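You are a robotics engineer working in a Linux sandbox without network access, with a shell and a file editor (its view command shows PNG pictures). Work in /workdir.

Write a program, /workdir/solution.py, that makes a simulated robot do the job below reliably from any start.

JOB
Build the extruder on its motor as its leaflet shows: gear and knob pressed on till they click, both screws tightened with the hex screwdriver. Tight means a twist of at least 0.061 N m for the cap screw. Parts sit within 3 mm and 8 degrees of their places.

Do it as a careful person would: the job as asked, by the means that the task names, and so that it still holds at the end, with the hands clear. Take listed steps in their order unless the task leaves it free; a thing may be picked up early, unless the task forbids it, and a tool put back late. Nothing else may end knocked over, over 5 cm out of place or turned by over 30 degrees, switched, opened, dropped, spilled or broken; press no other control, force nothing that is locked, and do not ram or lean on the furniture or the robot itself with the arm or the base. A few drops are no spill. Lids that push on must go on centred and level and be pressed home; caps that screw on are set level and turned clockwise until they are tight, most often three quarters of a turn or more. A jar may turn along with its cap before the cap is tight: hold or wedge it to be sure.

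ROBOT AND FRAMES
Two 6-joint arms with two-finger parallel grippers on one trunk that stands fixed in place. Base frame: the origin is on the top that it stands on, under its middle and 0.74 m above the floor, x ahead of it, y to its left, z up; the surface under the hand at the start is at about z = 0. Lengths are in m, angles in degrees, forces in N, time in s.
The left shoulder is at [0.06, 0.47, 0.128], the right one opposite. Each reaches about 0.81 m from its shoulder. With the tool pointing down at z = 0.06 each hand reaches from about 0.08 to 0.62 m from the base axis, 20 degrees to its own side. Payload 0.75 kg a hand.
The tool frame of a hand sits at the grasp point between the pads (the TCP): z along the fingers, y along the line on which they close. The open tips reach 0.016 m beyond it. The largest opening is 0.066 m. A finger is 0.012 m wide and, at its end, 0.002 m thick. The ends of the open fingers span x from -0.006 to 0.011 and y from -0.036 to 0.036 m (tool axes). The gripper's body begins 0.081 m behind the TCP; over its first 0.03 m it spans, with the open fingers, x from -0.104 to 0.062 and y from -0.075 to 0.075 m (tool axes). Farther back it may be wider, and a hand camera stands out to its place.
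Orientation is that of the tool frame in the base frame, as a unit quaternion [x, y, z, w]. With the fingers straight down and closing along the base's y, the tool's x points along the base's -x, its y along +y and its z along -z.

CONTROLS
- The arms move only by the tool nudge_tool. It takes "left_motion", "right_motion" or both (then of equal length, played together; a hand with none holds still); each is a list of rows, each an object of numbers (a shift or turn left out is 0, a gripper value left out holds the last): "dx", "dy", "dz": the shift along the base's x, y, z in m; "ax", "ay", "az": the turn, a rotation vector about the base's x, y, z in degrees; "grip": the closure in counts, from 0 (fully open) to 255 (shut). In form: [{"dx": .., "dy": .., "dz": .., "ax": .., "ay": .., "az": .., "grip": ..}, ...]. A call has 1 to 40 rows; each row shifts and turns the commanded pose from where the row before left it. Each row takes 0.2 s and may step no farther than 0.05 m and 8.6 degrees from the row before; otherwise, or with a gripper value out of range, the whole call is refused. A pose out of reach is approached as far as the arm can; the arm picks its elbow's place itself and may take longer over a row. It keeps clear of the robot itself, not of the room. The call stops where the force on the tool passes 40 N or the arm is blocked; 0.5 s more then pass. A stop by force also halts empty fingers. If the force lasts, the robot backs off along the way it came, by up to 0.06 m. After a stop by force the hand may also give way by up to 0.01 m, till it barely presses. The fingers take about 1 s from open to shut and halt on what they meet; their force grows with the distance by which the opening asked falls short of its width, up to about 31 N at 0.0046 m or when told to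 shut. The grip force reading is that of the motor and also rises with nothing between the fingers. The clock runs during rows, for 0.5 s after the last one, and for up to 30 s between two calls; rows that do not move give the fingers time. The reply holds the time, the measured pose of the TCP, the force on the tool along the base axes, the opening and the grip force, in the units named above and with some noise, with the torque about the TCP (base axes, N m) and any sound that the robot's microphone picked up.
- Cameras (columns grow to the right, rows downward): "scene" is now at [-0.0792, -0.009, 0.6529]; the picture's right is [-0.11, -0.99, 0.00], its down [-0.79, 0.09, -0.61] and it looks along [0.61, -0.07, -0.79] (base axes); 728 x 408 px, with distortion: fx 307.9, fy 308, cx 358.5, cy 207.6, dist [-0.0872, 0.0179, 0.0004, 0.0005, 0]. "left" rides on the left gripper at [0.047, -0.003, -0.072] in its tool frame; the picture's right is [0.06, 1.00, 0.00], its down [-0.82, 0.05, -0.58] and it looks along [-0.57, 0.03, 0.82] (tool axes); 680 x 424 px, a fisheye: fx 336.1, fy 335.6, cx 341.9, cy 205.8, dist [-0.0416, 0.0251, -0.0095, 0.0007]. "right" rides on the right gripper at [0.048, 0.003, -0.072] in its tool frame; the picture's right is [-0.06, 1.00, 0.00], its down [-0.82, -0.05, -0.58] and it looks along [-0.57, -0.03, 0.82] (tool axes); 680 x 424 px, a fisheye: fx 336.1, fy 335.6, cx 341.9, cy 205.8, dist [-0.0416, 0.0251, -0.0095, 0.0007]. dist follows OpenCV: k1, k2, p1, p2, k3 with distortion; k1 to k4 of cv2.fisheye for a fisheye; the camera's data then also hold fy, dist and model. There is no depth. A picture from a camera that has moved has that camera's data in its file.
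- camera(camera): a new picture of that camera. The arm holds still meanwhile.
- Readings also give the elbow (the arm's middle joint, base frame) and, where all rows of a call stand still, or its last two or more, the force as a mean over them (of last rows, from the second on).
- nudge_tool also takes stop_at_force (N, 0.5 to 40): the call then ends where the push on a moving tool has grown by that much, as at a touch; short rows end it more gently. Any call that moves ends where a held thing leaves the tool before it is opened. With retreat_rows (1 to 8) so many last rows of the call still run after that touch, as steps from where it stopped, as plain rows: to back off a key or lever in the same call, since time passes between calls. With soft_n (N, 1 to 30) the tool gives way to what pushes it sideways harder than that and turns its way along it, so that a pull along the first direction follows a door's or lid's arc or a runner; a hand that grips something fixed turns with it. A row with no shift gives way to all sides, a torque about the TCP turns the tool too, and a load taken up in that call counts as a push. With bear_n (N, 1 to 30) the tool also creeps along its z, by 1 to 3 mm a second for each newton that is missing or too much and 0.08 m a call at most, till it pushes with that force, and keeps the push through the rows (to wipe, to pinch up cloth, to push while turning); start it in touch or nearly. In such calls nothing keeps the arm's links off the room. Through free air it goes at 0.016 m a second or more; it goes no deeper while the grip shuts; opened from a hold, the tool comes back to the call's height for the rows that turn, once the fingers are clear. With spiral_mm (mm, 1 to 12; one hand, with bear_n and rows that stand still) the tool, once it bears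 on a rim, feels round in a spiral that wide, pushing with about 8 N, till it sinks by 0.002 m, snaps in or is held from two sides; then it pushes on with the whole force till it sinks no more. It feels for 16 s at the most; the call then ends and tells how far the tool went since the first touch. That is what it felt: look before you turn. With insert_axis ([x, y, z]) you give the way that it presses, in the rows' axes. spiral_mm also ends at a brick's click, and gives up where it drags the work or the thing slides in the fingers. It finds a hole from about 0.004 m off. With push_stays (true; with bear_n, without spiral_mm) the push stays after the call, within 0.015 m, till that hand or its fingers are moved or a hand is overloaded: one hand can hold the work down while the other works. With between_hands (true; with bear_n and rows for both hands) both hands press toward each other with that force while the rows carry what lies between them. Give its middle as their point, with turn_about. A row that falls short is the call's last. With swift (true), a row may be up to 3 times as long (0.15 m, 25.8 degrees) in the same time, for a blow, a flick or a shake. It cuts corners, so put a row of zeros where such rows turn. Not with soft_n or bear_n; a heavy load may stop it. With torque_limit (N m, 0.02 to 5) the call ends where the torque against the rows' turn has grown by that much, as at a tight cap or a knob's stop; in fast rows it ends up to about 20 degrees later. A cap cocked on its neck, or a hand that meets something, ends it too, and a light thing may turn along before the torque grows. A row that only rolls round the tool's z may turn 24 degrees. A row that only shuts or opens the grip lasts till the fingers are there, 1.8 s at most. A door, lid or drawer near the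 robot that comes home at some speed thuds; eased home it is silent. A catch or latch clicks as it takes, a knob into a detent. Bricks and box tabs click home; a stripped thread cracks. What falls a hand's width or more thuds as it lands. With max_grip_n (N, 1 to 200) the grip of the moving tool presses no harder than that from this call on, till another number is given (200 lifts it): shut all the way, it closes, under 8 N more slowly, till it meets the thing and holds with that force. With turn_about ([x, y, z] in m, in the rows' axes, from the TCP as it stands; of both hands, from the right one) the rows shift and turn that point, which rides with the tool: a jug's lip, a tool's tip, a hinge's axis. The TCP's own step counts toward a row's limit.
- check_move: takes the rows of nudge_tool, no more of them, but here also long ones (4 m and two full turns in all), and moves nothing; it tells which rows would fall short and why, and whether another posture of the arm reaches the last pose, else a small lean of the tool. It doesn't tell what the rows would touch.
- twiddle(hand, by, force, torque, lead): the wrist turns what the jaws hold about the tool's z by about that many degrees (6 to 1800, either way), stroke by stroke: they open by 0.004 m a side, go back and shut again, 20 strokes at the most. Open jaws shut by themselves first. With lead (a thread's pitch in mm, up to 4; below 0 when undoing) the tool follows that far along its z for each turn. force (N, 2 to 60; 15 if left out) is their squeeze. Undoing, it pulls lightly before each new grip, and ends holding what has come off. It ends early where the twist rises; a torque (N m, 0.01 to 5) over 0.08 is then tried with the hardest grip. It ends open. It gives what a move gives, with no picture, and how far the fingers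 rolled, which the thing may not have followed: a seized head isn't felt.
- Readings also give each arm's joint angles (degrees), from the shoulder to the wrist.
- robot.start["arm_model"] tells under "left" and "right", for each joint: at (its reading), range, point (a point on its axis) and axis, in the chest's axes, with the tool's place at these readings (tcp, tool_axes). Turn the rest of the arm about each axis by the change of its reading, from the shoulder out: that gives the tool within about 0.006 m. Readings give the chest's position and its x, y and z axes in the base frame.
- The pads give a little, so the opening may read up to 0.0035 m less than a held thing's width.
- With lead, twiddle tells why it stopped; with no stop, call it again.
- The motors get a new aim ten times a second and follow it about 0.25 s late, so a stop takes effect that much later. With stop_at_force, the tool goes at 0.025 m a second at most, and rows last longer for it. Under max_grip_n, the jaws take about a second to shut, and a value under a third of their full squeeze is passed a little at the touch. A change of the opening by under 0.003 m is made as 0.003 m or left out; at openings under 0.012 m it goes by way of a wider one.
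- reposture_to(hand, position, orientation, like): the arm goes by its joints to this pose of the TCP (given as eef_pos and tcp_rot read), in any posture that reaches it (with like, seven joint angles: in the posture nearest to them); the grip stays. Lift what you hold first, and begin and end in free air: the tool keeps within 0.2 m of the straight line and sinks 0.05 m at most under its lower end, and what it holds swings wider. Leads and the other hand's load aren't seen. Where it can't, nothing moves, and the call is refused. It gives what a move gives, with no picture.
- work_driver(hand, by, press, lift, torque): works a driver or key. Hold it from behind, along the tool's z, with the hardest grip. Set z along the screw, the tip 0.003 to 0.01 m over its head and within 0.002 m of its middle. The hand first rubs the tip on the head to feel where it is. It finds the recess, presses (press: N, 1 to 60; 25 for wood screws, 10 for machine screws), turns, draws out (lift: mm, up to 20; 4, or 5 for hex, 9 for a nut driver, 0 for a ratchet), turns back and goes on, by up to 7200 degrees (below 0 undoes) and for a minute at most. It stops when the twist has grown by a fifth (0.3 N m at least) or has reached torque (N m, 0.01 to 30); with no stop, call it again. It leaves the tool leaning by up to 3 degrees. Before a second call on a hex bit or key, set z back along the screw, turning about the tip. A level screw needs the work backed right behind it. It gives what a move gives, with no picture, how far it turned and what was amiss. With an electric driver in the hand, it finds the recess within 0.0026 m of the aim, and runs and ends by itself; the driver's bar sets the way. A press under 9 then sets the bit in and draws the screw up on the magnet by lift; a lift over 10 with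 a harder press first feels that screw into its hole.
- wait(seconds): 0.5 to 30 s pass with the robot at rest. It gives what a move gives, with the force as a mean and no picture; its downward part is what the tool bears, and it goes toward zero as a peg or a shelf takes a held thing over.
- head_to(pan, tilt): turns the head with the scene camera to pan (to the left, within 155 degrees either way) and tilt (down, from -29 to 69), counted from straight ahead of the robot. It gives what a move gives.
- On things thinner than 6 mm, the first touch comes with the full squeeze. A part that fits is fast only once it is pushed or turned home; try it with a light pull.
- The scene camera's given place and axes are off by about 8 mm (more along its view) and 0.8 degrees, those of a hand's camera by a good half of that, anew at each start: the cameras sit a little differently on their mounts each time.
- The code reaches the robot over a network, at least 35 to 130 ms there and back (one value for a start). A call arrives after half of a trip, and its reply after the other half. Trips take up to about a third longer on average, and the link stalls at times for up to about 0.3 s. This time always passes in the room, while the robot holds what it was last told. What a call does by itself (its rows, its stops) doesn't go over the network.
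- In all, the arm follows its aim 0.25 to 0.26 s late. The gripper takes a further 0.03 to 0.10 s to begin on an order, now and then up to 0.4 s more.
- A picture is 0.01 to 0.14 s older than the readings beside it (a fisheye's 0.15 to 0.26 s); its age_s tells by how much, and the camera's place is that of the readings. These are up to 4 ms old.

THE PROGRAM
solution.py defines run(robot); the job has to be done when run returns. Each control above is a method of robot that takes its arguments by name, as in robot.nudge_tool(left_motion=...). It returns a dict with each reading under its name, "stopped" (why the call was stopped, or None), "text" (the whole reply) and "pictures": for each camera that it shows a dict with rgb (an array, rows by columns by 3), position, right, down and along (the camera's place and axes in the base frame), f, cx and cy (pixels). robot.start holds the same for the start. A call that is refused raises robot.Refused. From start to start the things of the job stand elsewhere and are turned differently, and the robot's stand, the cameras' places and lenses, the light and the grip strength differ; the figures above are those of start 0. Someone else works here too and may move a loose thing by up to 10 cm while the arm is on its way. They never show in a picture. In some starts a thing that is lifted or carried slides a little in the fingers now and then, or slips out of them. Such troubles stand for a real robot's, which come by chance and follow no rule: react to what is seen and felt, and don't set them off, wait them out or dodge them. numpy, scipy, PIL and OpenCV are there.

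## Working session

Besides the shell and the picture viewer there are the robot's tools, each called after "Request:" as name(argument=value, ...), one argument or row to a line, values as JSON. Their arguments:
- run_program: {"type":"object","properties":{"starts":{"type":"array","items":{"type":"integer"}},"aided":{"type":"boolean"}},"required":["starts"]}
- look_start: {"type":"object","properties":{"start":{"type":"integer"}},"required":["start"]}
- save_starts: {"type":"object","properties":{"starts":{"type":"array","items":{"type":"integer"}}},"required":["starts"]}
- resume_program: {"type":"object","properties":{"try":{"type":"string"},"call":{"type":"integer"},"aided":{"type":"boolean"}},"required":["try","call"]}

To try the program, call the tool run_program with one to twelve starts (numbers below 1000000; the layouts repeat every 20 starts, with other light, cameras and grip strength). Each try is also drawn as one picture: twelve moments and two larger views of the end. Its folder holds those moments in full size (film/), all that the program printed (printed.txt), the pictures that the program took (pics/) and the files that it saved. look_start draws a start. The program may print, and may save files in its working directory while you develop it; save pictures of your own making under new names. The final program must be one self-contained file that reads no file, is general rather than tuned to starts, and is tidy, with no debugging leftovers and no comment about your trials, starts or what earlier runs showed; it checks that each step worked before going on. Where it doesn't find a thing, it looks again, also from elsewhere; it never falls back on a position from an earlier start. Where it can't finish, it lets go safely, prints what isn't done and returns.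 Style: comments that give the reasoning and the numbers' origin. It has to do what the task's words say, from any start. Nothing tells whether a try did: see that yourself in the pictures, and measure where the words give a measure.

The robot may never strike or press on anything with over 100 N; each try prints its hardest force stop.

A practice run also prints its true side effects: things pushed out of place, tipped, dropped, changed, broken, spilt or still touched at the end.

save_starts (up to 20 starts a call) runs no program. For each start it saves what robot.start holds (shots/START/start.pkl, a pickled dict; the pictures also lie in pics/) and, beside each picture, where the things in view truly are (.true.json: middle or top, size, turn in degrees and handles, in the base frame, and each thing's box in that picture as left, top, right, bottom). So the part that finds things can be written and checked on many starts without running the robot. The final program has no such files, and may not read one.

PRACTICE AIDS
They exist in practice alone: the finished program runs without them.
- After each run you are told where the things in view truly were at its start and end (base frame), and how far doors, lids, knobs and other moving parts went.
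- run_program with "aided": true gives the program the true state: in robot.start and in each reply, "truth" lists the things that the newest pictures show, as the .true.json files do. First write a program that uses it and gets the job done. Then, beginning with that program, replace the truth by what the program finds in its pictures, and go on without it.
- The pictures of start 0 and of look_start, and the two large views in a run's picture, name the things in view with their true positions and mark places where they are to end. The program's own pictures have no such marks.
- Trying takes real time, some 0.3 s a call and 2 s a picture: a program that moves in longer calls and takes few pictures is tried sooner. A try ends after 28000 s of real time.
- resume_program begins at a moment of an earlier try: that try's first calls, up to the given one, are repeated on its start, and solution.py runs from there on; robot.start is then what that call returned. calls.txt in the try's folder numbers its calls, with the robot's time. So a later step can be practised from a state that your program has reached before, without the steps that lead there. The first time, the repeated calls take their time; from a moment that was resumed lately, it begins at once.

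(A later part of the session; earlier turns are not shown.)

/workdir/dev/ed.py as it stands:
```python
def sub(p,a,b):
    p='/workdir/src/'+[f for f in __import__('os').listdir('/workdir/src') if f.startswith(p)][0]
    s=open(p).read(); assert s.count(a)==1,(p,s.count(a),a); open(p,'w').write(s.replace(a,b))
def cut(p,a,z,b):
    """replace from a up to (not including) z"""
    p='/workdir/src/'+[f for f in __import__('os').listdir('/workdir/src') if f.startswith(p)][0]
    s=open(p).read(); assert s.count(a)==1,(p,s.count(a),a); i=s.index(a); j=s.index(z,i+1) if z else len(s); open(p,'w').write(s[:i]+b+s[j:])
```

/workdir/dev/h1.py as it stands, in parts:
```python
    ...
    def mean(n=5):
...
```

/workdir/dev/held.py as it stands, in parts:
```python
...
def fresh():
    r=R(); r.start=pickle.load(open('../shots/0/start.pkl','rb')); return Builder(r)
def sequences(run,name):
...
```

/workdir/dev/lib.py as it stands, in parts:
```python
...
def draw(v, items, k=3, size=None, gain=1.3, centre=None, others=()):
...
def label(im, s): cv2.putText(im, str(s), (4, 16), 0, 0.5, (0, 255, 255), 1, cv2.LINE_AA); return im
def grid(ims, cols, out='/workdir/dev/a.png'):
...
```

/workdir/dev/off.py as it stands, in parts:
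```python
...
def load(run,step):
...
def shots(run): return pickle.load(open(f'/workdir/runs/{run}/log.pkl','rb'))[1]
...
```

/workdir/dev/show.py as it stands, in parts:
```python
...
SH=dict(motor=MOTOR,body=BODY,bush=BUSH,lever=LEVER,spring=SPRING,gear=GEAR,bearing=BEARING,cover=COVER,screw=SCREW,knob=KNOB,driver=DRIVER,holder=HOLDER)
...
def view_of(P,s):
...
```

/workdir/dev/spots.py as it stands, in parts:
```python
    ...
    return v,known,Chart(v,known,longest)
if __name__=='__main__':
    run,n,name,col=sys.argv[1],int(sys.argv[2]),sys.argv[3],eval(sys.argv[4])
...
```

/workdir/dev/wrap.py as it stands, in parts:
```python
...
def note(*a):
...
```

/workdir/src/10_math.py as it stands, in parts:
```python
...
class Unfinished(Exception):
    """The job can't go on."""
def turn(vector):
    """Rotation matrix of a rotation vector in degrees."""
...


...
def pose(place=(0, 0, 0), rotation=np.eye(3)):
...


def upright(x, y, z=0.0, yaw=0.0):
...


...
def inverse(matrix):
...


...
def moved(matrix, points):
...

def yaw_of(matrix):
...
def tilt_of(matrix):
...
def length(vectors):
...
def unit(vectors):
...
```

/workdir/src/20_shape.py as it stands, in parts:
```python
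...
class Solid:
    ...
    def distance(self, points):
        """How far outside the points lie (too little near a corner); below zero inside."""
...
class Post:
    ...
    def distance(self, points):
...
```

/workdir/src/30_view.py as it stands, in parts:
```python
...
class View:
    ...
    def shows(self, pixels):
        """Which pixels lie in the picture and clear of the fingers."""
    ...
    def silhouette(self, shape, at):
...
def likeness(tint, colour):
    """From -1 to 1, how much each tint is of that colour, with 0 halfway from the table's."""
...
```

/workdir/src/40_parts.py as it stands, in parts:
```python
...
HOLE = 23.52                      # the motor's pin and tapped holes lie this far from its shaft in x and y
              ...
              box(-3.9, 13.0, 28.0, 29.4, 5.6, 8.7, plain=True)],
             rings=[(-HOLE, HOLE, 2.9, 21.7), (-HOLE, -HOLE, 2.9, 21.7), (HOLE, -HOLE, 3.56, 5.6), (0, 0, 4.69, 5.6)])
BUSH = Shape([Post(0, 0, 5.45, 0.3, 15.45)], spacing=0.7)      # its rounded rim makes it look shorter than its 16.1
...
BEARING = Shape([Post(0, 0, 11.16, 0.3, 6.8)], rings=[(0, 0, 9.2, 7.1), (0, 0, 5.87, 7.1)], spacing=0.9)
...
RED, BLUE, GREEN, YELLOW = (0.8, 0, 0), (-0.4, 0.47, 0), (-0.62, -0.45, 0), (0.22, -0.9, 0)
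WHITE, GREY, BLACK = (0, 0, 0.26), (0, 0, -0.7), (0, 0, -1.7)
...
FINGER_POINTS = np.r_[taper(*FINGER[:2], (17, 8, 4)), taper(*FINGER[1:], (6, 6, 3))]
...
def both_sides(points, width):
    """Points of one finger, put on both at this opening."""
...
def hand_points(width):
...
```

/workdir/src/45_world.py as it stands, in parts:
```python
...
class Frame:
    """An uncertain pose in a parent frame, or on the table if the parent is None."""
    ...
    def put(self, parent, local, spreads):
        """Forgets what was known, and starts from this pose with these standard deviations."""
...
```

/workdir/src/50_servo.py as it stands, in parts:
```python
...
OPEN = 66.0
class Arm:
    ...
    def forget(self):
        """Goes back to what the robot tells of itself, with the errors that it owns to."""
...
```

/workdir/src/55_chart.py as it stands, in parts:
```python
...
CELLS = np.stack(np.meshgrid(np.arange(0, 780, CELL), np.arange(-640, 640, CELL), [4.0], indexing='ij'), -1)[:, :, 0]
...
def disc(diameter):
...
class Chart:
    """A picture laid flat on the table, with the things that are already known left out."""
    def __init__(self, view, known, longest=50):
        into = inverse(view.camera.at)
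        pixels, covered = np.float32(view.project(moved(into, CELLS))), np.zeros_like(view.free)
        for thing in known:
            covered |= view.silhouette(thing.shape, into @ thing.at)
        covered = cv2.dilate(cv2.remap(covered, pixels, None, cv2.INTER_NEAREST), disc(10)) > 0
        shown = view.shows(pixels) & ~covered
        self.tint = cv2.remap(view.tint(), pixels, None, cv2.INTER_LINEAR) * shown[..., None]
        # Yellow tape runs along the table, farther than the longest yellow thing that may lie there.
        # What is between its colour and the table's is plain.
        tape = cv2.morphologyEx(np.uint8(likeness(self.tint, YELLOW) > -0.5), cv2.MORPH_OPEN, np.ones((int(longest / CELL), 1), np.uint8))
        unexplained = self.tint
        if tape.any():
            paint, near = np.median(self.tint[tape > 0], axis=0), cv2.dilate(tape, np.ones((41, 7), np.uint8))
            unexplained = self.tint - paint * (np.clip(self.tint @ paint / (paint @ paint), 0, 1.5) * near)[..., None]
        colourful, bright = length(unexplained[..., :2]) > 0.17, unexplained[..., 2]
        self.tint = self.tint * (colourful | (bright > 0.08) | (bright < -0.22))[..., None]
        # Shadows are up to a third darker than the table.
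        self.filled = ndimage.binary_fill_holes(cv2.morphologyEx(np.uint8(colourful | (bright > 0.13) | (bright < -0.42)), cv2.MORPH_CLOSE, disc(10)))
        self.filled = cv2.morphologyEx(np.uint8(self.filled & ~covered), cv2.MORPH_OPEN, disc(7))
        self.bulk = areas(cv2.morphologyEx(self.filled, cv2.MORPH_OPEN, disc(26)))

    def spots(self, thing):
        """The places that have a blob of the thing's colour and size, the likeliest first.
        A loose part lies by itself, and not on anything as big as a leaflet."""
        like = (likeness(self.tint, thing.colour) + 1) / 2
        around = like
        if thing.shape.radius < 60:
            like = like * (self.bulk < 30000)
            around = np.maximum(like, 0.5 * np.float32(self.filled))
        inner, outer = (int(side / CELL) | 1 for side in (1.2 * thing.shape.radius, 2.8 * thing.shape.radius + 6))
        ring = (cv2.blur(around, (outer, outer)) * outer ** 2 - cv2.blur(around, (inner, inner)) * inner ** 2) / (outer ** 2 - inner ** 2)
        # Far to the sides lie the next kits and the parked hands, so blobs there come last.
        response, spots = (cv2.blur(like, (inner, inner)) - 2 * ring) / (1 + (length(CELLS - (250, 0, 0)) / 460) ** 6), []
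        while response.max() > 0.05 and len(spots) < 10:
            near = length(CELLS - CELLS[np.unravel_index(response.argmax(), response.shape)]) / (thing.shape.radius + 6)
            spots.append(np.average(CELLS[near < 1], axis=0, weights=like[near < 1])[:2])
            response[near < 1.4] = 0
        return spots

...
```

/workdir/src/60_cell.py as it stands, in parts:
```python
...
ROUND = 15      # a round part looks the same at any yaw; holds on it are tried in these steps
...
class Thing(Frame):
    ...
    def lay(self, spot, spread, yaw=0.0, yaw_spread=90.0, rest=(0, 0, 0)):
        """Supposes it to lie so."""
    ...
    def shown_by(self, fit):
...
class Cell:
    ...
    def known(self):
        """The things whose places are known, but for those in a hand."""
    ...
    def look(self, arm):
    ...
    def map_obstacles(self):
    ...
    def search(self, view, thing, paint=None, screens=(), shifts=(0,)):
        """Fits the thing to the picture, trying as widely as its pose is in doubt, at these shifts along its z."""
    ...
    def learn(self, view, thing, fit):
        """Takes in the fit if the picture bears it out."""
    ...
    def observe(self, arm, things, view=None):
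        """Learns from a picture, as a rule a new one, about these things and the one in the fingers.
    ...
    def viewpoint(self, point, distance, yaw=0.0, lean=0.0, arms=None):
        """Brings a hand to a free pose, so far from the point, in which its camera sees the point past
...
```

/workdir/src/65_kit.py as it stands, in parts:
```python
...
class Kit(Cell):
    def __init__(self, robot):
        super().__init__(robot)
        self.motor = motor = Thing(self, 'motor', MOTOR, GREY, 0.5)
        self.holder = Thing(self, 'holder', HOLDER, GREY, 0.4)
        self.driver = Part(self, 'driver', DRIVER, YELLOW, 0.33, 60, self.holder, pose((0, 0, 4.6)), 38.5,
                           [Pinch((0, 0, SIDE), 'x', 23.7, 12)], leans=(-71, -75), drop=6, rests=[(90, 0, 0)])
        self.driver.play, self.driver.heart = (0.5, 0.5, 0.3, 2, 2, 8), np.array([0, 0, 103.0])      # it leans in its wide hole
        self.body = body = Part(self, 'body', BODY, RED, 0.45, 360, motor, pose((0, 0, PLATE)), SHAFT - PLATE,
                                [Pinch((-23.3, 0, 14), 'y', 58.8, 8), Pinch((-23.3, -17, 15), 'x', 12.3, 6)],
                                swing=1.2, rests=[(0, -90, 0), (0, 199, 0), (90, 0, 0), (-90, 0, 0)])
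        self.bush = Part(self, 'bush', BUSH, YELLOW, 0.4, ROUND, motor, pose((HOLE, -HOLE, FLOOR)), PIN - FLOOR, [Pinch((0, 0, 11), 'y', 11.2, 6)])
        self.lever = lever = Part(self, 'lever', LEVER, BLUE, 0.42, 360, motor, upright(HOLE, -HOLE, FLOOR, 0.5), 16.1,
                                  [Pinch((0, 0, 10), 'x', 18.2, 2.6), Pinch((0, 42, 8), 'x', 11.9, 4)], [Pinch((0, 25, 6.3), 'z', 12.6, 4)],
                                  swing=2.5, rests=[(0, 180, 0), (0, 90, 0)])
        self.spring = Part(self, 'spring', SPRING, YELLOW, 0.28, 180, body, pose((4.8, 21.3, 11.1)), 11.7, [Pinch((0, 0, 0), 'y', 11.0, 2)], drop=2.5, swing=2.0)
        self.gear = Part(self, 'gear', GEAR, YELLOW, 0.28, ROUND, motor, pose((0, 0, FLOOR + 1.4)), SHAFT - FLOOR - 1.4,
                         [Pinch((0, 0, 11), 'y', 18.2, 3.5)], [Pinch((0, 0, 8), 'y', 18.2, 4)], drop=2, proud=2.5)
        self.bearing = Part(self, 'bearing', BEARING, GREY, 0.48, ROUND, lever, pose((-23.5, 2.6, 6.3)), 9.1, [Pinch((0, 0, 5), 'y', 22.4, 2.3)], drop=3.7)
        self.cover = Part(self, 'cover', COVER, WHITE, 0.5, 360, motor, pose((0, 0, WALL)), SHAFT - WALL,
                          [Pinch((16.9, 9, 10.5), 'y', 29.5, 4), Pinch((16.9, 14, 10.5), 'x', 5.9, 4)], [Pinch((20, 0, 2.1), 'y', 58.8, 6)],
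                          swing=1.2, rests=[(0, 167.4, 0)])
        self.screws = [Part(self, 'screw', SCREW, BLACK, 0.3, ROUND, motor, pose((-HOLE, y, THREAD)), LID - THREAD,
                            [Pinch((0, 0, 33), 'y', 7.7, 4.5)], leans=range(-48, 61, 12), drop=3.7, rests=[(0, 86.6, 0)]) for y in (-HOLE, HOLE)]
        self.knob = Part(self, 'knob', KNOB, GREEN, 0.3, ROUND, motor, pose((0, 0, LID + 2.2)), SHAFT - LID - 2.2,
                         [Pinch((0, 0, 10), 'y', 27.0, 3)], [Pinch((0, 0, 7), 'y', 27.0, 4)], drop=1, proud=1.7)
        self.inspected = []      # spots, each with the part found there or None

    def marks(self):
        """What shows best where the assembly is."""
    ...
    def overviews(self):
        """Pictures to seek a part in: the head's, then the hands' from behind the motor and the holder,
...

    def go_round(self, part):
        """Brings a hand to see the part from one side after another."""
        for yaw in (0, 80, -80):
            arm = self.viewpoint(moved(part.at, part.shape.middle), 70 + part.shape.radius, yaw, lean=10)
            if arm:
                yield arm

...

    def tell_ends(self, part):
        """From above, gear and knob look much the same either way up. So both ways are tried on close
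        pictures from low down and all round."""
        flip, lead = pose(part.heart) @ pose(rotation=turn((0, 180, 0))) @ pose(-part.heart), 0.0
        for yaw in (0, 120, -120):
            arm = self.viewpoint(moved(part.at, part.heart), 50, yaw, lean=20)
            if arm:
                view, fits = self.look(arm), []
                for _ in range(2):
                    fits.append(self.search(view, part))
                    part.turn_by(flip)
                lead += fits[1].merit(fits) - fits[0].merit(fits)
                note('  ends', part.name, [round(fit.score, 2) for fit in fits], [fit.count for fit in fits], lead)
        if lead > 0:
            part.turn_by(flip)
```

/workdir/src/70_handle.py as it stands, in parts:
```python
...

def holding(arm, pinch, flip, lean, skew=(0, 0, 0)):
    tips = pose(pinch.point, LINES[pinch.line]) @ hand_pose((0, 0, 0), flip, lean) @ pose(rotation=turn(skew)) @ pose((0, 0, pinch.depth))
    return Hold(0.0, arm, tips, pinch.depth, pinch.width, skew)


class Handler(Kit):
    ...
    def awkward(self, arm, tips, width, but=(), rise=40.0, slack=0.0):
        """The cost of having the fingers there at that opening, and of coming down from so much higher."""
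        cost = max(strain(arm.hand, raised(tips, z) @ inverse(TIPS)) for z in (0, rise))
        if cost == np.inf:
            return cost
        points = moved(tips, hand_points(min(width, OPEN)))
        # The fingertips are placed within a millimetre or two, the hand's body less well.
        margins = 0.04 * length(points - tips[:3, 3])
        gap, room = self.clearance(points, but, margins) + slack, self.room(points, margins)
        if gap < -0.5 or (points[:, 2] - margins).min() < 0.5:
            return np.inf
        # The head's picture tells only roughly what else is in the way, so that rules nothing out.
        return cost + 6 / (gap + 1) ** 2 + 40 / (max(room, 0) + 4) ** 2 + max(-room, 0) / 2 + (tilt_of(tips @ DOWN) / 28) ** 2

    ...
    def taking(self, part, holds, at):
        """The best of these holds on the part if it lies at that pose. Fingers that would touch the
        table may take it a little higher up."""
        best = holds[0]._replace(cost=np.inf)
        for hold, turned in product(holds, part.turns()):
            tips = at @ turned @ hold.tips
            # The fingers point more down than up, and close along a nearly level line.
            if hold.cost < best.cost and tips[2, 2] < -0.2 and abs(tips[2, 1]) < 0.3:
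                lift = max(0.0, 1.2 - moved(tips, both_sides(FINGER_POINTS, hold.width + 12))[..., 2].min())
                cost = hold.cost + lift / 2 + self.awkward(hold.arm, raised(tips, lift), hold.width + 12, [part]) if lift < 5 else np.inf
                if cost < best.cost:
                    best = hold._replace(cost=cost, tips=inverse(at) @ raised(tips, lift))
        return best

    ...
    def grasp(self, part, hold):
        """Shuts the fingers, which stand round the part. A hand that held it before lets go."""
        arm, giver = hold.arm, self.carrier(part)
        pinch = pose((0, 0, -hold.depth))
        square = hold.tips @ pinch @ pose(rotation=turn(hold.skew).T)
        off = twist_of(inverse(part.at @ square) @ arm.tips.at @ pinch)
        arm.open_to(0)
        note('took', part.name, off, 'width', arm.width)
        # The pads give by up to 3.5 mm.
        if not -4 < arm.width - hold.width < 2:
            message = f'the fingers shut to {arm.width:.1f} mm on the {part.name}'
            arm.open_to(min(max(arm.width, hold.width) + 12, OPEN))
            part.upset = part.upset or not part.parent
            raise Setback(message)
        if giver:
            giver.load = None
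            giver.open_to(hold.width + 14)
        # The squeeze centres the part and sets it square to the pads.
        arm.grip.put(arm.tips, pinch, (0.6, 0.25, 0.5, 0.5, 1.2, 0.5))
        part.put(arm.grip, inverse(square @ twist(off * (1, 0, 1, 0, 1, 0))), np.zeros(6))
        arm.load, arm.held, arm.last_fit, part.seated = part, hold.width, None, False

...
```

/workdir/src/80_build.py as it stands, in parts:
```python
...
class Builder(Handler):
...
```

```bash
cd /workdir/dev && cat ed.py && python3 - <<'E'
from ed import *
sub('55',"""        shown = view.shows(pixels) & ~covered
        self.tint = cv2.remap(view.tint(), pixels, None, cv2.INTER_LINEAR) * shown[..., None]
""","""        shown, tint = view.shows(pixels) & ~covered, cv2.remap(view.tint(), pixels, None, cv2.INTER_LINEAR)
        self.view, self.tint = view, tint * shown[..., None]
        # The bearing is as grey as the table, but its narrow bright and dark rings show in any shadow.
        high, low = (cv2.morphologyEx(tint[..., 2].copy(), kind, disc(10)) for kind in (cv2.MORPH_CLOSE, cv2.MORPH_OPEN))
        self.ringed = np.clip(4 * (high - low) - 0.2, 0, 1) * shown * (length(tint[..., :2]) < 0.2)
""")
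sub('55',"""        unexplained = self.tint
        if tape.any():
            paint, near = np.median(self.tint[tape > 0], axis=0), cv2.dilate(tape, np.ones((41, 7), np.uint8))
            unexplained = self.tint - paint * (np.clip(self.tint @ paint / (paint @ paint), 0, 1.5) * near)[..., None]
""","""        self.tape, self.paint = CELLS[tape > 0][:, :2], np.median(tint[tape > 0], axis=0) if tape.any() else np.array(YELLOW)
        unexplained = self.tint - self.painted(self.tint) * cv2.dilate(tape, np.ones((41, 7), np.uint8))[..., None]
""")
sub('55',"""    def spots(self, thing):""","""    def painted(self, tint):
        \"\"\"The mixtures of tape and table that come nearest to these tints.\"\"\"
        return self.paint * np.clip(tint @ self.paint / (self.paint @ self.paint), 0, 1.5)[..., None]

    def taped(self, spot):
        \"\"\"Which pixels of the picture show nothing but tape and table, if the tape runs by that spot.\"\"\"
        tint = self.view.tint()
        return (length((tint - self.painted(tint))[..., :2]) < 0.1) & np.any(length(self.tape - spot) < 25)

    def spots(self, thing):""")
sub('55',"""        like = (likeness(self.tint, thing.colour) + 1) / 2
""","""        like = self.ringed if thing.shape is BEARING else (likeness(self.tint, thing.colour) + 1) / 2
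""")
cut('65','    def go_round(self, part):','    def tell_ends(self, part):','''    def go_round(self, part, yaws=(0, 80, -80)):
        """Brings a hand to see the part from one side after another."""
        for yaw in yaws:
            arm = self.viewpoint(moved(part.at, part.shape.middle), 70 + part.shape.radius, yaw, lean=10)
            if arm:
                yield arm

    def confirm(self, part, *yaws):
        """Whether the part is where it is thought to be."""
        around = [self.holder] if part.parent is self.holder else self.marks() if part.parent else []
        return any(part in self.observe(arm, [thing for thing in around if thing is not part] + [part]) for arm in self.go_round(part, *yaws))

    def find(self, part):
        if not (part.known and part.parent and self.confirm(part)):
            last_spot = part.known and moved(part.at, part.heart)[:2]
            part.upset = part.upset or bool(part.parent)
            part.forget()
            if last_spot is False or not self.inspect(part, last_spot):
                self.locate(part)
            if part.upset and part in (self.gear, self.knob):
                self.tell_ends(part)

    def chart(self, view, part):
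        return Chart(view, self.known(), 110 if part is self.driver else 50)

    def locate(self, part):
        """Visits the likely spots till the part is found at one. The second time round, it may have been knocked over."""
        def order(spot):
            found = [what for where, what in self.inspected if length(where - spot) < 12]
            return 1 if not found else 0 if found[-1] is part else 2

        for _ in range(2):
            visited = []
            for view in self.overviews():
                for spot in sorted(self.chart(view, part).spots(part), key=order)[:5]:
                    if sum(length(spot - other) < 20 for other in visited) < 1 + (view is not self.scene):
                        visited.append(spot)
                        if self.inspect(part, spot):
                            return self.map_obstacles()
            part.upset = True
        raise Unfinished(f'the {part.name} is nowhere to be seen')

    def weigh(self, chart, part, spot, rest):
        """How well the part, lying so, accounts for the blob of its colour at that spot; 0 if it doesn't."""
        view = chart.view
        part.lay(spot, 2 + part.shape.radius / 10, rest=rest)
        fit = self.search(view, part, self.paint(view, part))
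        # Blur spreads a colour by up to two pixels either way.
        taken, blob = view.silhouette(part.shape, fit.at), likeness(view.tint(), part.colour) * view.free > 0
        core, rim, around = (grow(taken, np.ones((size, size), np.uint8)) > 0 for grow, size in ((cv2.erode, 3), (cv2.dilate, 5), (cv2.dilate, 17)))
        filled = np.sum(blob & core) / max(1, np.sum(core & (view.free > 0) | blob & around & ~rim & ~chart.taped(spot)))
        note('   lead', part.name, rest, fit.score, filled)
        return (filled + 0.5 * fit.score) * (part.shown_by(fit) and (filled > 0.62 or part.colour is GREY)), part, rest, fit

    def inspect(self, part, spot):
        """Takes a close look at a spot, or at the nearest blob, since the part may have been moved by 10 cm."""
        arm = self.viewpoint((*spot, 5), 85, lean=-10)
        if not arm:
            return False
        chart = self.chart(self.look(arm), part)
        near = min(chart.spots(part), key=lambda other: length(other - spot), default=np.full(2, np.inf))
        for place in [near] * bool(length(near - spot) < 110) + [spot] * bool(length(near - spot) > 15):
            self.inspected.append((place, self.recognise(chart, part, place)))
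            part.known = self.inspected[-1][1] is part
            if part.known:
                return True
        return False

    def recognise(self, chart, part, spot):
        """Which loose part of this one's colour lies at the spot, if any. Tipped, a part can show so few
        edges that other things have them too, so then it is also looked at from the side."""
        view = chart.view
        kinds = [part] + [other for other in self.things if other.colour is part.colour and not other.known and other.shape is not part.shape]
        leads = [self.weigh(chart, each, spot, rest) for each in kinds for rest in (each.rests if part.upset else each.rests[:1])]
        merit, found, rest, fit = max(leads, key=lambda lead: lead[0])
        if merit and found is part:
            at = view.camera.at @ fit.at
            part.lay(moved(at, part.heart)[:2], 5, yaw_of(at @ pose(rotation=turn(rest).T)), 4, rest)
            merit = self.learn(view, part, self.search(view, part, self.paint(view, part))) and (not any(rest) or self.confirm(part, (80, -80)))
        return found if merit else None

''')
sub('65',"DRIVER, YELLOW, 0.33,","DRIVER, YELLOW, 0.28,")
sub('70',"""                lift = max(0.0, 1.2 - moved(tips, both_sides(FINGER_POINTS, hold.width + 12))[..., 2].min())
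""","""                points, margins = hand_at(tips, hold.width + 12)
                lift = max(0.0, 0.6 - (points[:, 2] - margins).min())
""")
sub('70',"""        points = moved(tips, hand_points(min(width, OPEN)))
        # The fingertips are placed within a millimetre or two, the hand's body less well.
        margins = 0.04 * length(points - tips[:3, 3])
""","""        points, margins = hand_at(tips, width)
""")
sub('70',"""def holding(arm,""","""def hand_at(tips, width):
    \"\"\"Points on the hand, and a margin for each: the fingertips are placed within a millimetre or two, the rest less well.\"\"\"
    points = hand_points(min(width, OPEN))
    return moved(tips, points), 0.04 * length(points)


def holding(arm,""")
sub('70',"""            part.upset = part.upset or not part.parent
            raise""","""            if not part.parent:
                # It has tumbled, or it is something else.
                part.upset, part.known = True, False
                self.inspected.append((moved(part.at, part.heart)[:2], None))
            raise""")
sub('40',"""             rings=[(-HOLE, HOLE, 2.9, 21.7), (-HOLE, -HOLE, 2.9, 21.7), (HOLE, -HOLE, 3.56, 5.6), (0, 0, 4.69, 5.6)])""",
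"""             rings=[(-HOLE, y, 2.9, z) for y in (HOLE, -HOLE) for z in (0, 21.7)]
             + [(*hole, z) for hole in ((HOLE, -HOLE, 3.56), (0, 0, 4.69)) for z in (0, 5.6)])""")
E
sed -n 17,36p ../src/40_parts.py
```

```text
def sub(p,a,b):
    p='/workdir/src/'+[f for f in __import__('os').listdir('/workdir/src') if f.startswith(p)][0]
    s=open(p).read(); assert s.count(a)==1,(p,s.count(a),a); open(p,'w').write(s.replace(a,b))
def cut(p,a,z,b):
    """replace from a up to (not including) z"""
    p='/workdir/src/'+[f for f in __import__('os').listdir('/workdir/src') if f.startswith(p)][0]
    s=open(p).read(); assert s.count(a)==1,(p,s.count(a),a); i=s.index(a); j=s.index(z,i+1) if z else len(s); open(p,'w').write(s[:i]+b+s[j:])
               box(-27.7, 27.7, -27.7, 27.7, 28, 53.4, plain=True), box(-28.68, 28.68, -28.68, 28.68, 53.4, PLATE),
               Post(0, 0, 3.8, PLATE, SHAFT), Post(HOLE, -HOLE, 2.77, PLATE, PIN)],
              rings=[(-HOLE, side * HOLE, 2.16, PLATE) for side in (1, -1)]
              + [(i * 30.16, j * 45.26, 3.87, 5.7) for i, j in product((1, -1), repeat=2)])
MOTOR_MARKS = Shape(MOTOR.solids[-1:], rings=[(-HOLE, side * HOLE, 2.16, PLATE) for side in (1, -1)])      # tell its two ends apart
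BODY = Shape([box(-29.4, 29.4, -29.4, 29.4, 0, 5.6), box(-29.4, -17.13, -29.4, 29.4, 5.6, 21.7),
              box(-17.13, -7.42, 13.73, 28.52, 5.6, 17.35), box(-3.9, 13.0, 14.3, 15.7, 5.6, 8.7, plain=True),
              box(-3.9, 13.0, 28.0, 29.4, 5.6, 8.7, plain=True)],
             rings=[(-HOLE, y, 2.9, z) for y in (HOLE, -HOLE) for z in (0, 21.7)]
             + [(*hole, z) for hole in ((HOLE, -HOLE, 3.56), (0, 0, 4.69)) for z in (0, 5.6)])
BUSH = Shape([Post(0, 0, 5.45, 0.3, 15.45)], spacing=0.7)      # its rounded rim makes it look shorter than its 16.1
LEVER = Shape([box(-5.97, 5.97, 6.0, 65.9, 0, 12.6), box(-29.25, -6.0, -6.6, 5.45, 0, 5.7, -6.4),
               Post(0, 0, 8.98, 0, 12.6), Post(-23.5, 2.6, 3.6, 5.7, 12.9)], rings=[(0, 0, 6.65, 12.7)], spacing=1.0)
SPRING = Shape([Roller(5.35, -11.1, 11.1)], spacing=0.7)
GEAR = Shape([Post(0, 0, 8.0, 0.3, 5.4), Post(0, 0, 8.75, 5.4, 14)], rings=[(0, 0, 4.58, 0.3), (0, 0, 4.58, 14)], spacing=0.7)
BEARING = Shape([Post(0, 0, 11.16, 0.3, 6.8)], rings=[(0, 0, 9.2, 7.1), (0, 0, 5.87, 7.1)], spacing=0.9)
COVER = Shape([box(-29.4, 29.4, -29.4, 29.4, 0, 4.2, plain=True), box(13.92, 20.0, -5.67, 23.81, 4.2, 13.9)],
              rings=[(-HOLE, HOLE, 2.94, 4.2), (-HOLE, -HOLE, 2.94, 4.2), (HOLE, -HOLE, 3.42, 4.2), (0, 0, 4.79, 4.2)],
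              lines=[moved(upright(0, 0, 4.2, yaw), [(29.4, -29.4, 0), (29.4, 29.4, 0)]) for yaw in (0, 90, 180, 270)])
SCREW = Shape([Post(0, 0, 2.26, 0.3, 30.6), Post(0, 0, 4.05, 30.6, 35)], spacing=0.6)
```

```bash
cd /workdir/dev && python3 - <<'E'
from ed import *
cut('65','    def inspect(self, part, spot):','    def tell_ends(self, part):','''    def inspect(self, part, spot):
        """Takes a close look at the blob nearest to a spot, since the part may have been moved by 10 cm, and at
        the spot itself. Tipped, a part can show so few edges that other things have them too, so then it
        is also looked at from the side."""
        arm = self.viewpoint((*spot, 5), 85, lean=-10)
        if not arm:
            return False
        chart = self.chart(self.look(arm), part)
        near = min(chart.spots(part), key=lambda other: length(other - spot), default=np.full(2, np.inf))
        for place in [near] * bool(length(near - spot) < 110) + [spot] * bool(length(near - spot) > 15):
            found = self.recognise(chart, part, place)
            part.known = found is part and (tilt_of(part.at) < 5 or self.confirm(part, (80, -80)))
            self.inspected.append((place, found if part.known or found is not part else None))
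            if found is part:
                break
        return part.known

    def recognise(self, chart, part, spot):
        """Which loose part of this one's colour fits best at the spot, if any does. If it is this one, its pose is learnt."""
        view = chart.view
        kinds = [part] + [other for other in self.things if other.colour is part.colour and not other.known and other.shape is not part.shape]
        leads = [self.weigh(chart, each, spot, rest) for each in kinds for rest in (each.rests if part.upset else each.rests[:1])]
        merit, found, rest, fit = max(leads, key=lambda lead: lead[0])
        if merit and found is part:
            at = view.camera.at @ fit.at
            part.lay(moved(at, part.heart)[:2], 5, yaw_of(at @ pose(rotation=turn(rest).T)), 4, rest)
            merit = self.learn(view, part, self.search(view, part, self.paint(view, part)))
        return found if merit else None

''')
cut('40',"              rings=[(-HOLE, HOLE, 2.94, 4.2)","SCREW = ","""              rings=[(*hole, z) for hole in ((-HOLE, HOLE, 2.94), (-HOLE, -HOLE, 2.94), (HOLE, -HOLE, 3.42), (0, 0, 4.79)) for z in (0, 4.2)],
              lines=[moved(upright(0, 0, z, yaw), [(half, -half, 0), (half, half, 0)])      # the lower ones show only from below
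                     for half, z in ((29.1, 0), (29.4, 4.2)) for yaw in (0, 90, 180, 270)])
""")
sub('40',"rings=[(0, 0, 6.65, 12.7)], spacing=1.0)","rings=[(0, 0, 6.65, 0), (0, 0, 6.65, 12.7)], spacing=1.0)")
E
cat > rec.py <<'E'
# offline replay of inspect on recorded close pictures: rec.py RUN:pic:name[:upset] ...
from spots import *
class R:
    class Refused(Exception): pass
def builder(run,s):
    r=R(); r.start=pickle.load(open('../shots/0/start.pkl','rb')); b=Builder(r)
    for t in b.things:
        if t.name in s['all'] and (t.name!='screw' or t is b.screws[1]): t.put(None,s['camera']@s['all'][t.name],np.zeros(6)); t.known=True
    cam=Frame(b.world,None,s['camera'],(1,1,1,.3,.3,.3)); return b,cam
if __name__=='__main__':
  ims=[]
  for a in sys.argv[1:]:
    run,n,name,*up=a.split(':'); P,S=shots(run); s=[s for s in S if s['pic']==int(n)][0]
    b,cam=builder(run,s); v=view_of(P,s); v.camera=cam
    part=[t for t in b.things if t.name==name][-1]; part.known=False; part.upset=bool(up)
    ch=b.chart(v,part); ref=moved(s['camera']@s['before'],SH[s['name']].middle)[:2]
    spot=min(ch.spots(part),key=lambda p:length(p-ref),default=ref); VERBOSE[0]=1; t0=time.time(); print(a,spot,ref)
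    f=b.recognise(ch,part,spot); print('  ->',f and f.name,round(tilt_of(part.at)),f'{time.time()-t0:.1f}s')
    ims.append(label(draw(v,[(part.shape,inverse(cam.at)@part.at)],k=2,size=130),a[4:]))
  grid(ims,4)
E
python3 rec.py 036_start59:{26,27,28,35,53,59}:bush 036_start58:84:bearing 036_start29:{27,37}:body:1 036_start29:21:body:1 036_start27:103:cover:1 036_start56:124:driver:1
```

```text
036_start59:26:bush [275.97 180.54] [275.97 180.54]
       lead bush (0, 0, 0) 0.56 0.86
       lead spring (0, 0, 0) 0.28 0.91
       lead gear (0, 0, 0) 0.21 0.99
  -> bush 0 0.3s
036_start59:27:bush [ 174.73 -104.59] [ 174.73 -104.59]
       lead bush (0, 0, 0) 0.49 0.62
       lead spring (0, 0, 0) 0.60 0.98
       lead gear (0, 0, 0) 0.36 0.59
  -> spring 0 0.2s
036_start59:28:bush [418.79 -55.95] [418.79 -55.95]
       lead bush (0, 0, 0) 0.34 0.66
       lead spring (0, 0, 0) 0.30 0.70
       lead gear (0, 0, 0) 0.62 0.96
  -> gear 0 0.3s
036_start59:35:bush [125.47 181.08] [125.47 181.08]
       lead bush (0, 0, 0) 0.04 1.00
       lead spring (0, 0, 0) 0.05 0.99
       lead gear (0, 0, 0) 0.09 0.92
  -> None 0 0.2s
036_start59:53:bush [274.92 180.1 ] [274.92 180.1 ]
       lead bush (0, 0, 0) 0.65 0.92
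       lead spring (0, 0, 0) 0.31 0.95
       lead gear (0, 0, 0) 0.25 0.99
  -> bush 0 0.3s
036_start59:59:bush [274.5  179.61] [274.5  179.61]
       lead bush (0, 0, 0) 0.64 1.00
       lead spring (0, 0, 0) 0.28 0.98
       lead gear (0, 0, 0) 0.25 0.97
  -> bush 0 0.3s
036_start58:84:bearing [230.91 -52.82] [285.25 -45.93]
       lead bearing (0, 0, 0) 0.83 0.40
  -> None 0 0.1s
036_start29:27:body:1 [228.08 266.52] [228.08 266.52]
       lead body (0, 0, 0) 0.33 0.97
       lead body (0, -90, 0) 0.14 0.81
       lead body (0, 199, 0) 0.45 0.97
       lead body (90, 0, 0) 0.14 0.77
       lead body (-90, 0, 0) 0.13 0.77
  -> None 90 36.8s
036_start29:37:body:1 [228.16 266.09] [228.16 266.09]
       lead body (0, 0, 0) 0.47 0.95
       lead body (0, -90, 0) 0.30 0.89
       lead body (0, 199, 0) 0.66 0.98
       lead body (90, 0, 0) 0.19 0.74
       lead body (-90, 0, 0) 0.19 0.78
  -> body 160 33.6s
036_start29:21:body:1 [263.91 233.92] [263.91 233.92]
       lead body (0, 0, 0) 0.76 0.98
       lead body (0, -90, 0) 0.27 0.78
       lead body (0, 199, 0) 0.44 0.95
       lead body (90, 0, 0) 0.20 0.77
       lead body (-90, 0, 0) 0.20 0.81
  -> body 0 35.4s
036_start27:103:cover:1 [ 263.94 -161.09] [ 263.94 -161.09]
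       lead cover (0, 0, 0) 0.79 0.79
       lead cover (0, 167.4, 0) 0.66 0.80
  -> cover 0 2.7s
036_start56:124:driver:1 [333.81 -83.82] [333.81 -83.82]
       lead driver (0, 0, 0) 0.01 0.00
       lead driver (90, 0, 0) 0.38 0.98
  -> driver 90 11.4s
```

View /workdir/dev/a.png

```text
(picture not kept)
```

```bash
cd /workdir/dev && cat > rec2.py <<'E'
from rec import *
ims=[]
_s=Cell.search
def search(self,view,thing,*a,**k):
    f=_s(self,view,thing,*a,**k); at=view.camera.at@f.at
    print('      search',thing.name,round(f.score,2),f.count,'match',round(f.match,2),'tilt',round(tilt_of(at)),'at',moved(at,thing.heart))
    if tilt_of(at)>150 or thing.name=='bearing': ims.append(label(draw(view,[(thing.shape,f.at)],k=1 if thing.name=='body' else 2,size=260 if thing.name=='body' else 130),f'{f.score:.2f} {f.match:.2f}'))
    return f
Cell.search=search
for a in sys.argv[1:]:
    run,n,name,*up=a.split(':'); P,S=shots(run); s=[s for s in S if s['pic']==int(n)][0]
    b,cam=builder(run,s); v=view_of(P,s); v.camera=cam
    part=[t for t in b.things if t.name==name][-1]; part.known=False; part.upset=bool(up)
    if name=='body': part.rests=[part.rests[0],part.rests[2]]
    ch=b.chart(v,part); ref=moved(s['camera']@s['before'],SH[s['name']].middle)[:2]
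    spot=min(ch.spots(part),key=lambda p:length(p-ref),default=ref); print(a,spot)
    f=b.recognise(ch,part,spot); print('  ->',f and f.name)
grid(ims,4)
E
python3 rec2.py 036_start58:84:bearing 036_start29:{27,37,38}:body:1
```

```text
036_start58:84:bearing [230.91 -52.82]
      search bearing 0.83 202 match 0.17 tilt 0 at [232.45 -51.46  -1.  ]
      search bearing 0.46 194 match 0.33 tilt 0 at [232.73 -53.24  -1.3 ]
  -> None
036_start29:27:body:1 [228.08 266.52]
      search body 0.33 372 match 1.03 tilt 0 at [228.24 269.82  11.09]
      search body 0.45 353 match 0.89 tilt 166 at [225.63 268.68   7.93]
  -> None
036_start29:37:body:1 [228.16 266.09]
      search body 0.47 394 match 0.97 tilt 0 at [228.58 270.     6.39]
      search body 0.66 378 match 0.89 tilt 161 at [227.07 268.46   6.23]
      search body 0.66 378 match 0.81 tilt 161 at [227.07 268.46   6.24]
  -> body
036_start29:38:body:1 [229.18 265.3 ]
      search body 0.31 379 match 1.03 tilt 0 at [229.23 268.91  11.57]
      search body 0.45 372 match 0.89 tilt 166 at [226.48 267.99   8.77]
      search body 0.45 356 match 0.8 tilt 161 at [225.35 269.     9.65]
  -> body
```

View /workdir/dev/a.png

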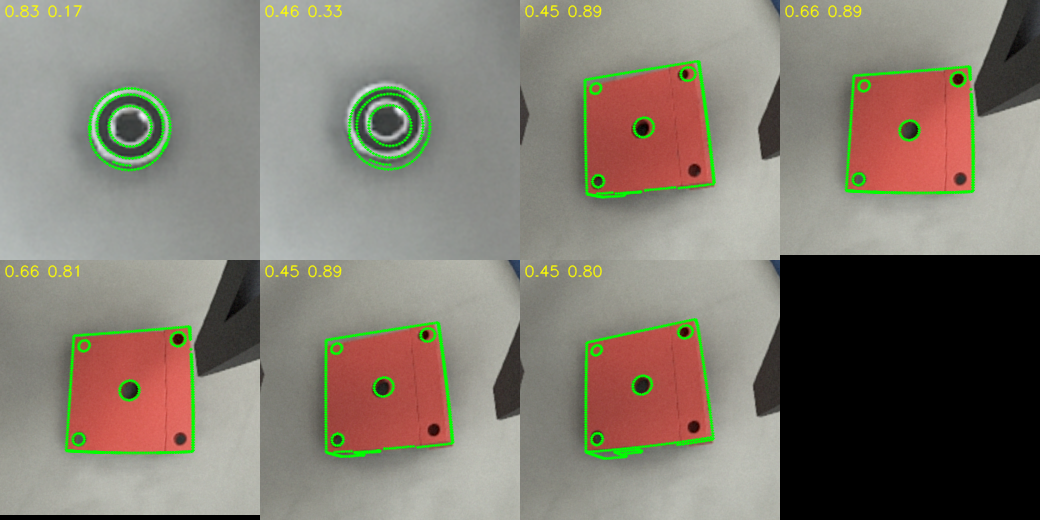

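```bash
cd /workdir/dev && cat > rests.py <<'E'
from rec import *
def com(shape):
    g=np.stack(np.meshgrid(*[np.arange(a,b,0.7)+0.35 for a,b in zip(shape.corners.min(0),shape.corners.max(0))]),-1).reshape(-1,3)
    return g[shape.distance(g)<0].mean(0)
def settle(shape,down,c):
    """roll the hull downhill from this down direction (in the shape's frame)"""
    pts=np.concatenate([s.corners for s in shape.solids])-c; d=unit(np.array(down,float))
    for i in range(4000):
        h=pts@d; w=np.exp((h-h.max())/0.03); p=(w@pts)/w.sum(); g=p-(p@d)*d
        d=unit(d-g/length(p)*0.004)
    return d,h.max()
if __name__=='__main__':
  r=R(); r.start=pickle.load(open('../shots/0/start.pkl','rb')); b=Builder(r); rng=np.random.default_rng(0)
  for p in b.things:
    if not isinstance(p,Part) or p is b.screws[1]: continue
    c=com(p.shape); res=[]
    for k in range(60):
        d,h=settle(p.shape,unit(rng.normal(size=3)),c)
        if p.period==ROUND or p is b.driver: d=np.array([-length(d[:2]),0,d[2]])
        for e in res:
            if e[0]@d>0.995: e[2]+=1; break
        else: res.append([d,h,1])
    print(p.name,'com',c,'rests',[np.round(turn(r).T@(0,0,-1),2).tolist() for r in p.rests])
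    for d,h,n in sorted(res,key=lambda e:-e[2])[:7]: print('    ',d,round(h,1),n)
E
python3 rests.py
```

```text
driver com [ -0.     0.   101.29] rests [[0.0, 0.0, -1.0], [0.0, -1.0, -0.0]]
     [-1.  0. -0.] 11.9 60
body com [-8.92  1.12  7.16] rests [[0.0, 0.0, -1.0], [-1.0, 0.0, -0.0], [-0.33, 0.0, 0.95], [0.0, -1.0, -0.0], [0.0, 1.0, -0.0]]
     [-0.  0. -1.] 7.2 28
     [0.33 0.   0.95] 11.1 19
     [-1.  0. -0.] 20.5 8
     [-0.  1. -0.] 28.3 3
     [-0. -1. -0.] 30.5 2
bush com [-0.02 -0.02  8.  ] rests [[0.0, 0.0, -1.0], [1.0, 0.0, -0.0]]
     [-1.  0.  0.] 5.4 47
     [-0.  0. -1.] 7.7 7
     [-0.  0.  1.] 7.5 6
lever com [-2.48 23.91  5.99] rests [[0.0, 0.0, -1.0], [0.0, 0.0, 1.0], [1.0, 0.0, -0.0]]
     [0.01 0.   1.  ] 6.8 26
     [-0. -0. -1.] 6.1 24
     [ 1.    0.05 -0.  ] 10.4 4
     [-0.93  0.37  0.  ] 18.7 4
     [-0.19 -0.98  0.  ] 31.9 2
spring com [ 0.1 -0.  -0. ] rests [[0.0, 0.0, -1.0], [1.0, 0.0, -0.0]]
     [0.   0.19 0.98] 5.3 6
     [-0.    0.98 -0.2 ] 5.3 5
     [-0.    0.19 -0.98] 5.3 5
     [-0.   -0.56  0.83] 5.3 5
     [-0.    0.56  0.83] 5.3 4
     [ 0.   -0.56 -0.83] 5.3 4
     [ 0.    0.83 -0.56] 5.3 4
gear com [-0.   -0.    7.53] rests [[0.0, 0.0, -1.0], [1.0, 0.0, -0.0]]
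     [-1.  0. -0.] 8.6 42
     [-0.  0.  1.] 6.5 10
     [-0.  0. -1.] 7.2 8
bearing com [-0.02 -0.02  3.45] rests [[0.0, 0.0, -1.0], [1.0, 0.0, -0.0]]
     [-0.  0.  1.] 3.4 25
     [-0.  0. -1.] 3.2 24
     [-1.  0. -0.] 11.0 11
cover com [1.91 1.01 2.88] rests [[0.0, 0.0, -1.0], [0.22, 0.0, 0.98]]
     [ 0.  0. -1.] 3.0 29
     [-0.22 -0.    0.98] 8.2 26
     [-1.    0.    0.01] 31.3 3
     [1.   0.   0.01] 27.5 1
     [-0.   -1.    0.01] 30.5 1
screw com [ 0.09  0.09 21.56] rests [[0.0, 0.0, -1.0], [1.0, 0.0, -0.06]]
     [-1.    0.   -0.06] 3.4 59
     [-0.  0.  1.] 13.4 1
knob com [0.03 0.03 6.65] rests [[0.0, 0.0, -1.0], [1.0, 0.0, -0.0]]
     [-1.  0. -0.] 12.9 27
     [-0.  0. -1.] 6.7 22
     [-0.  0.  1.] 6.8 11
```

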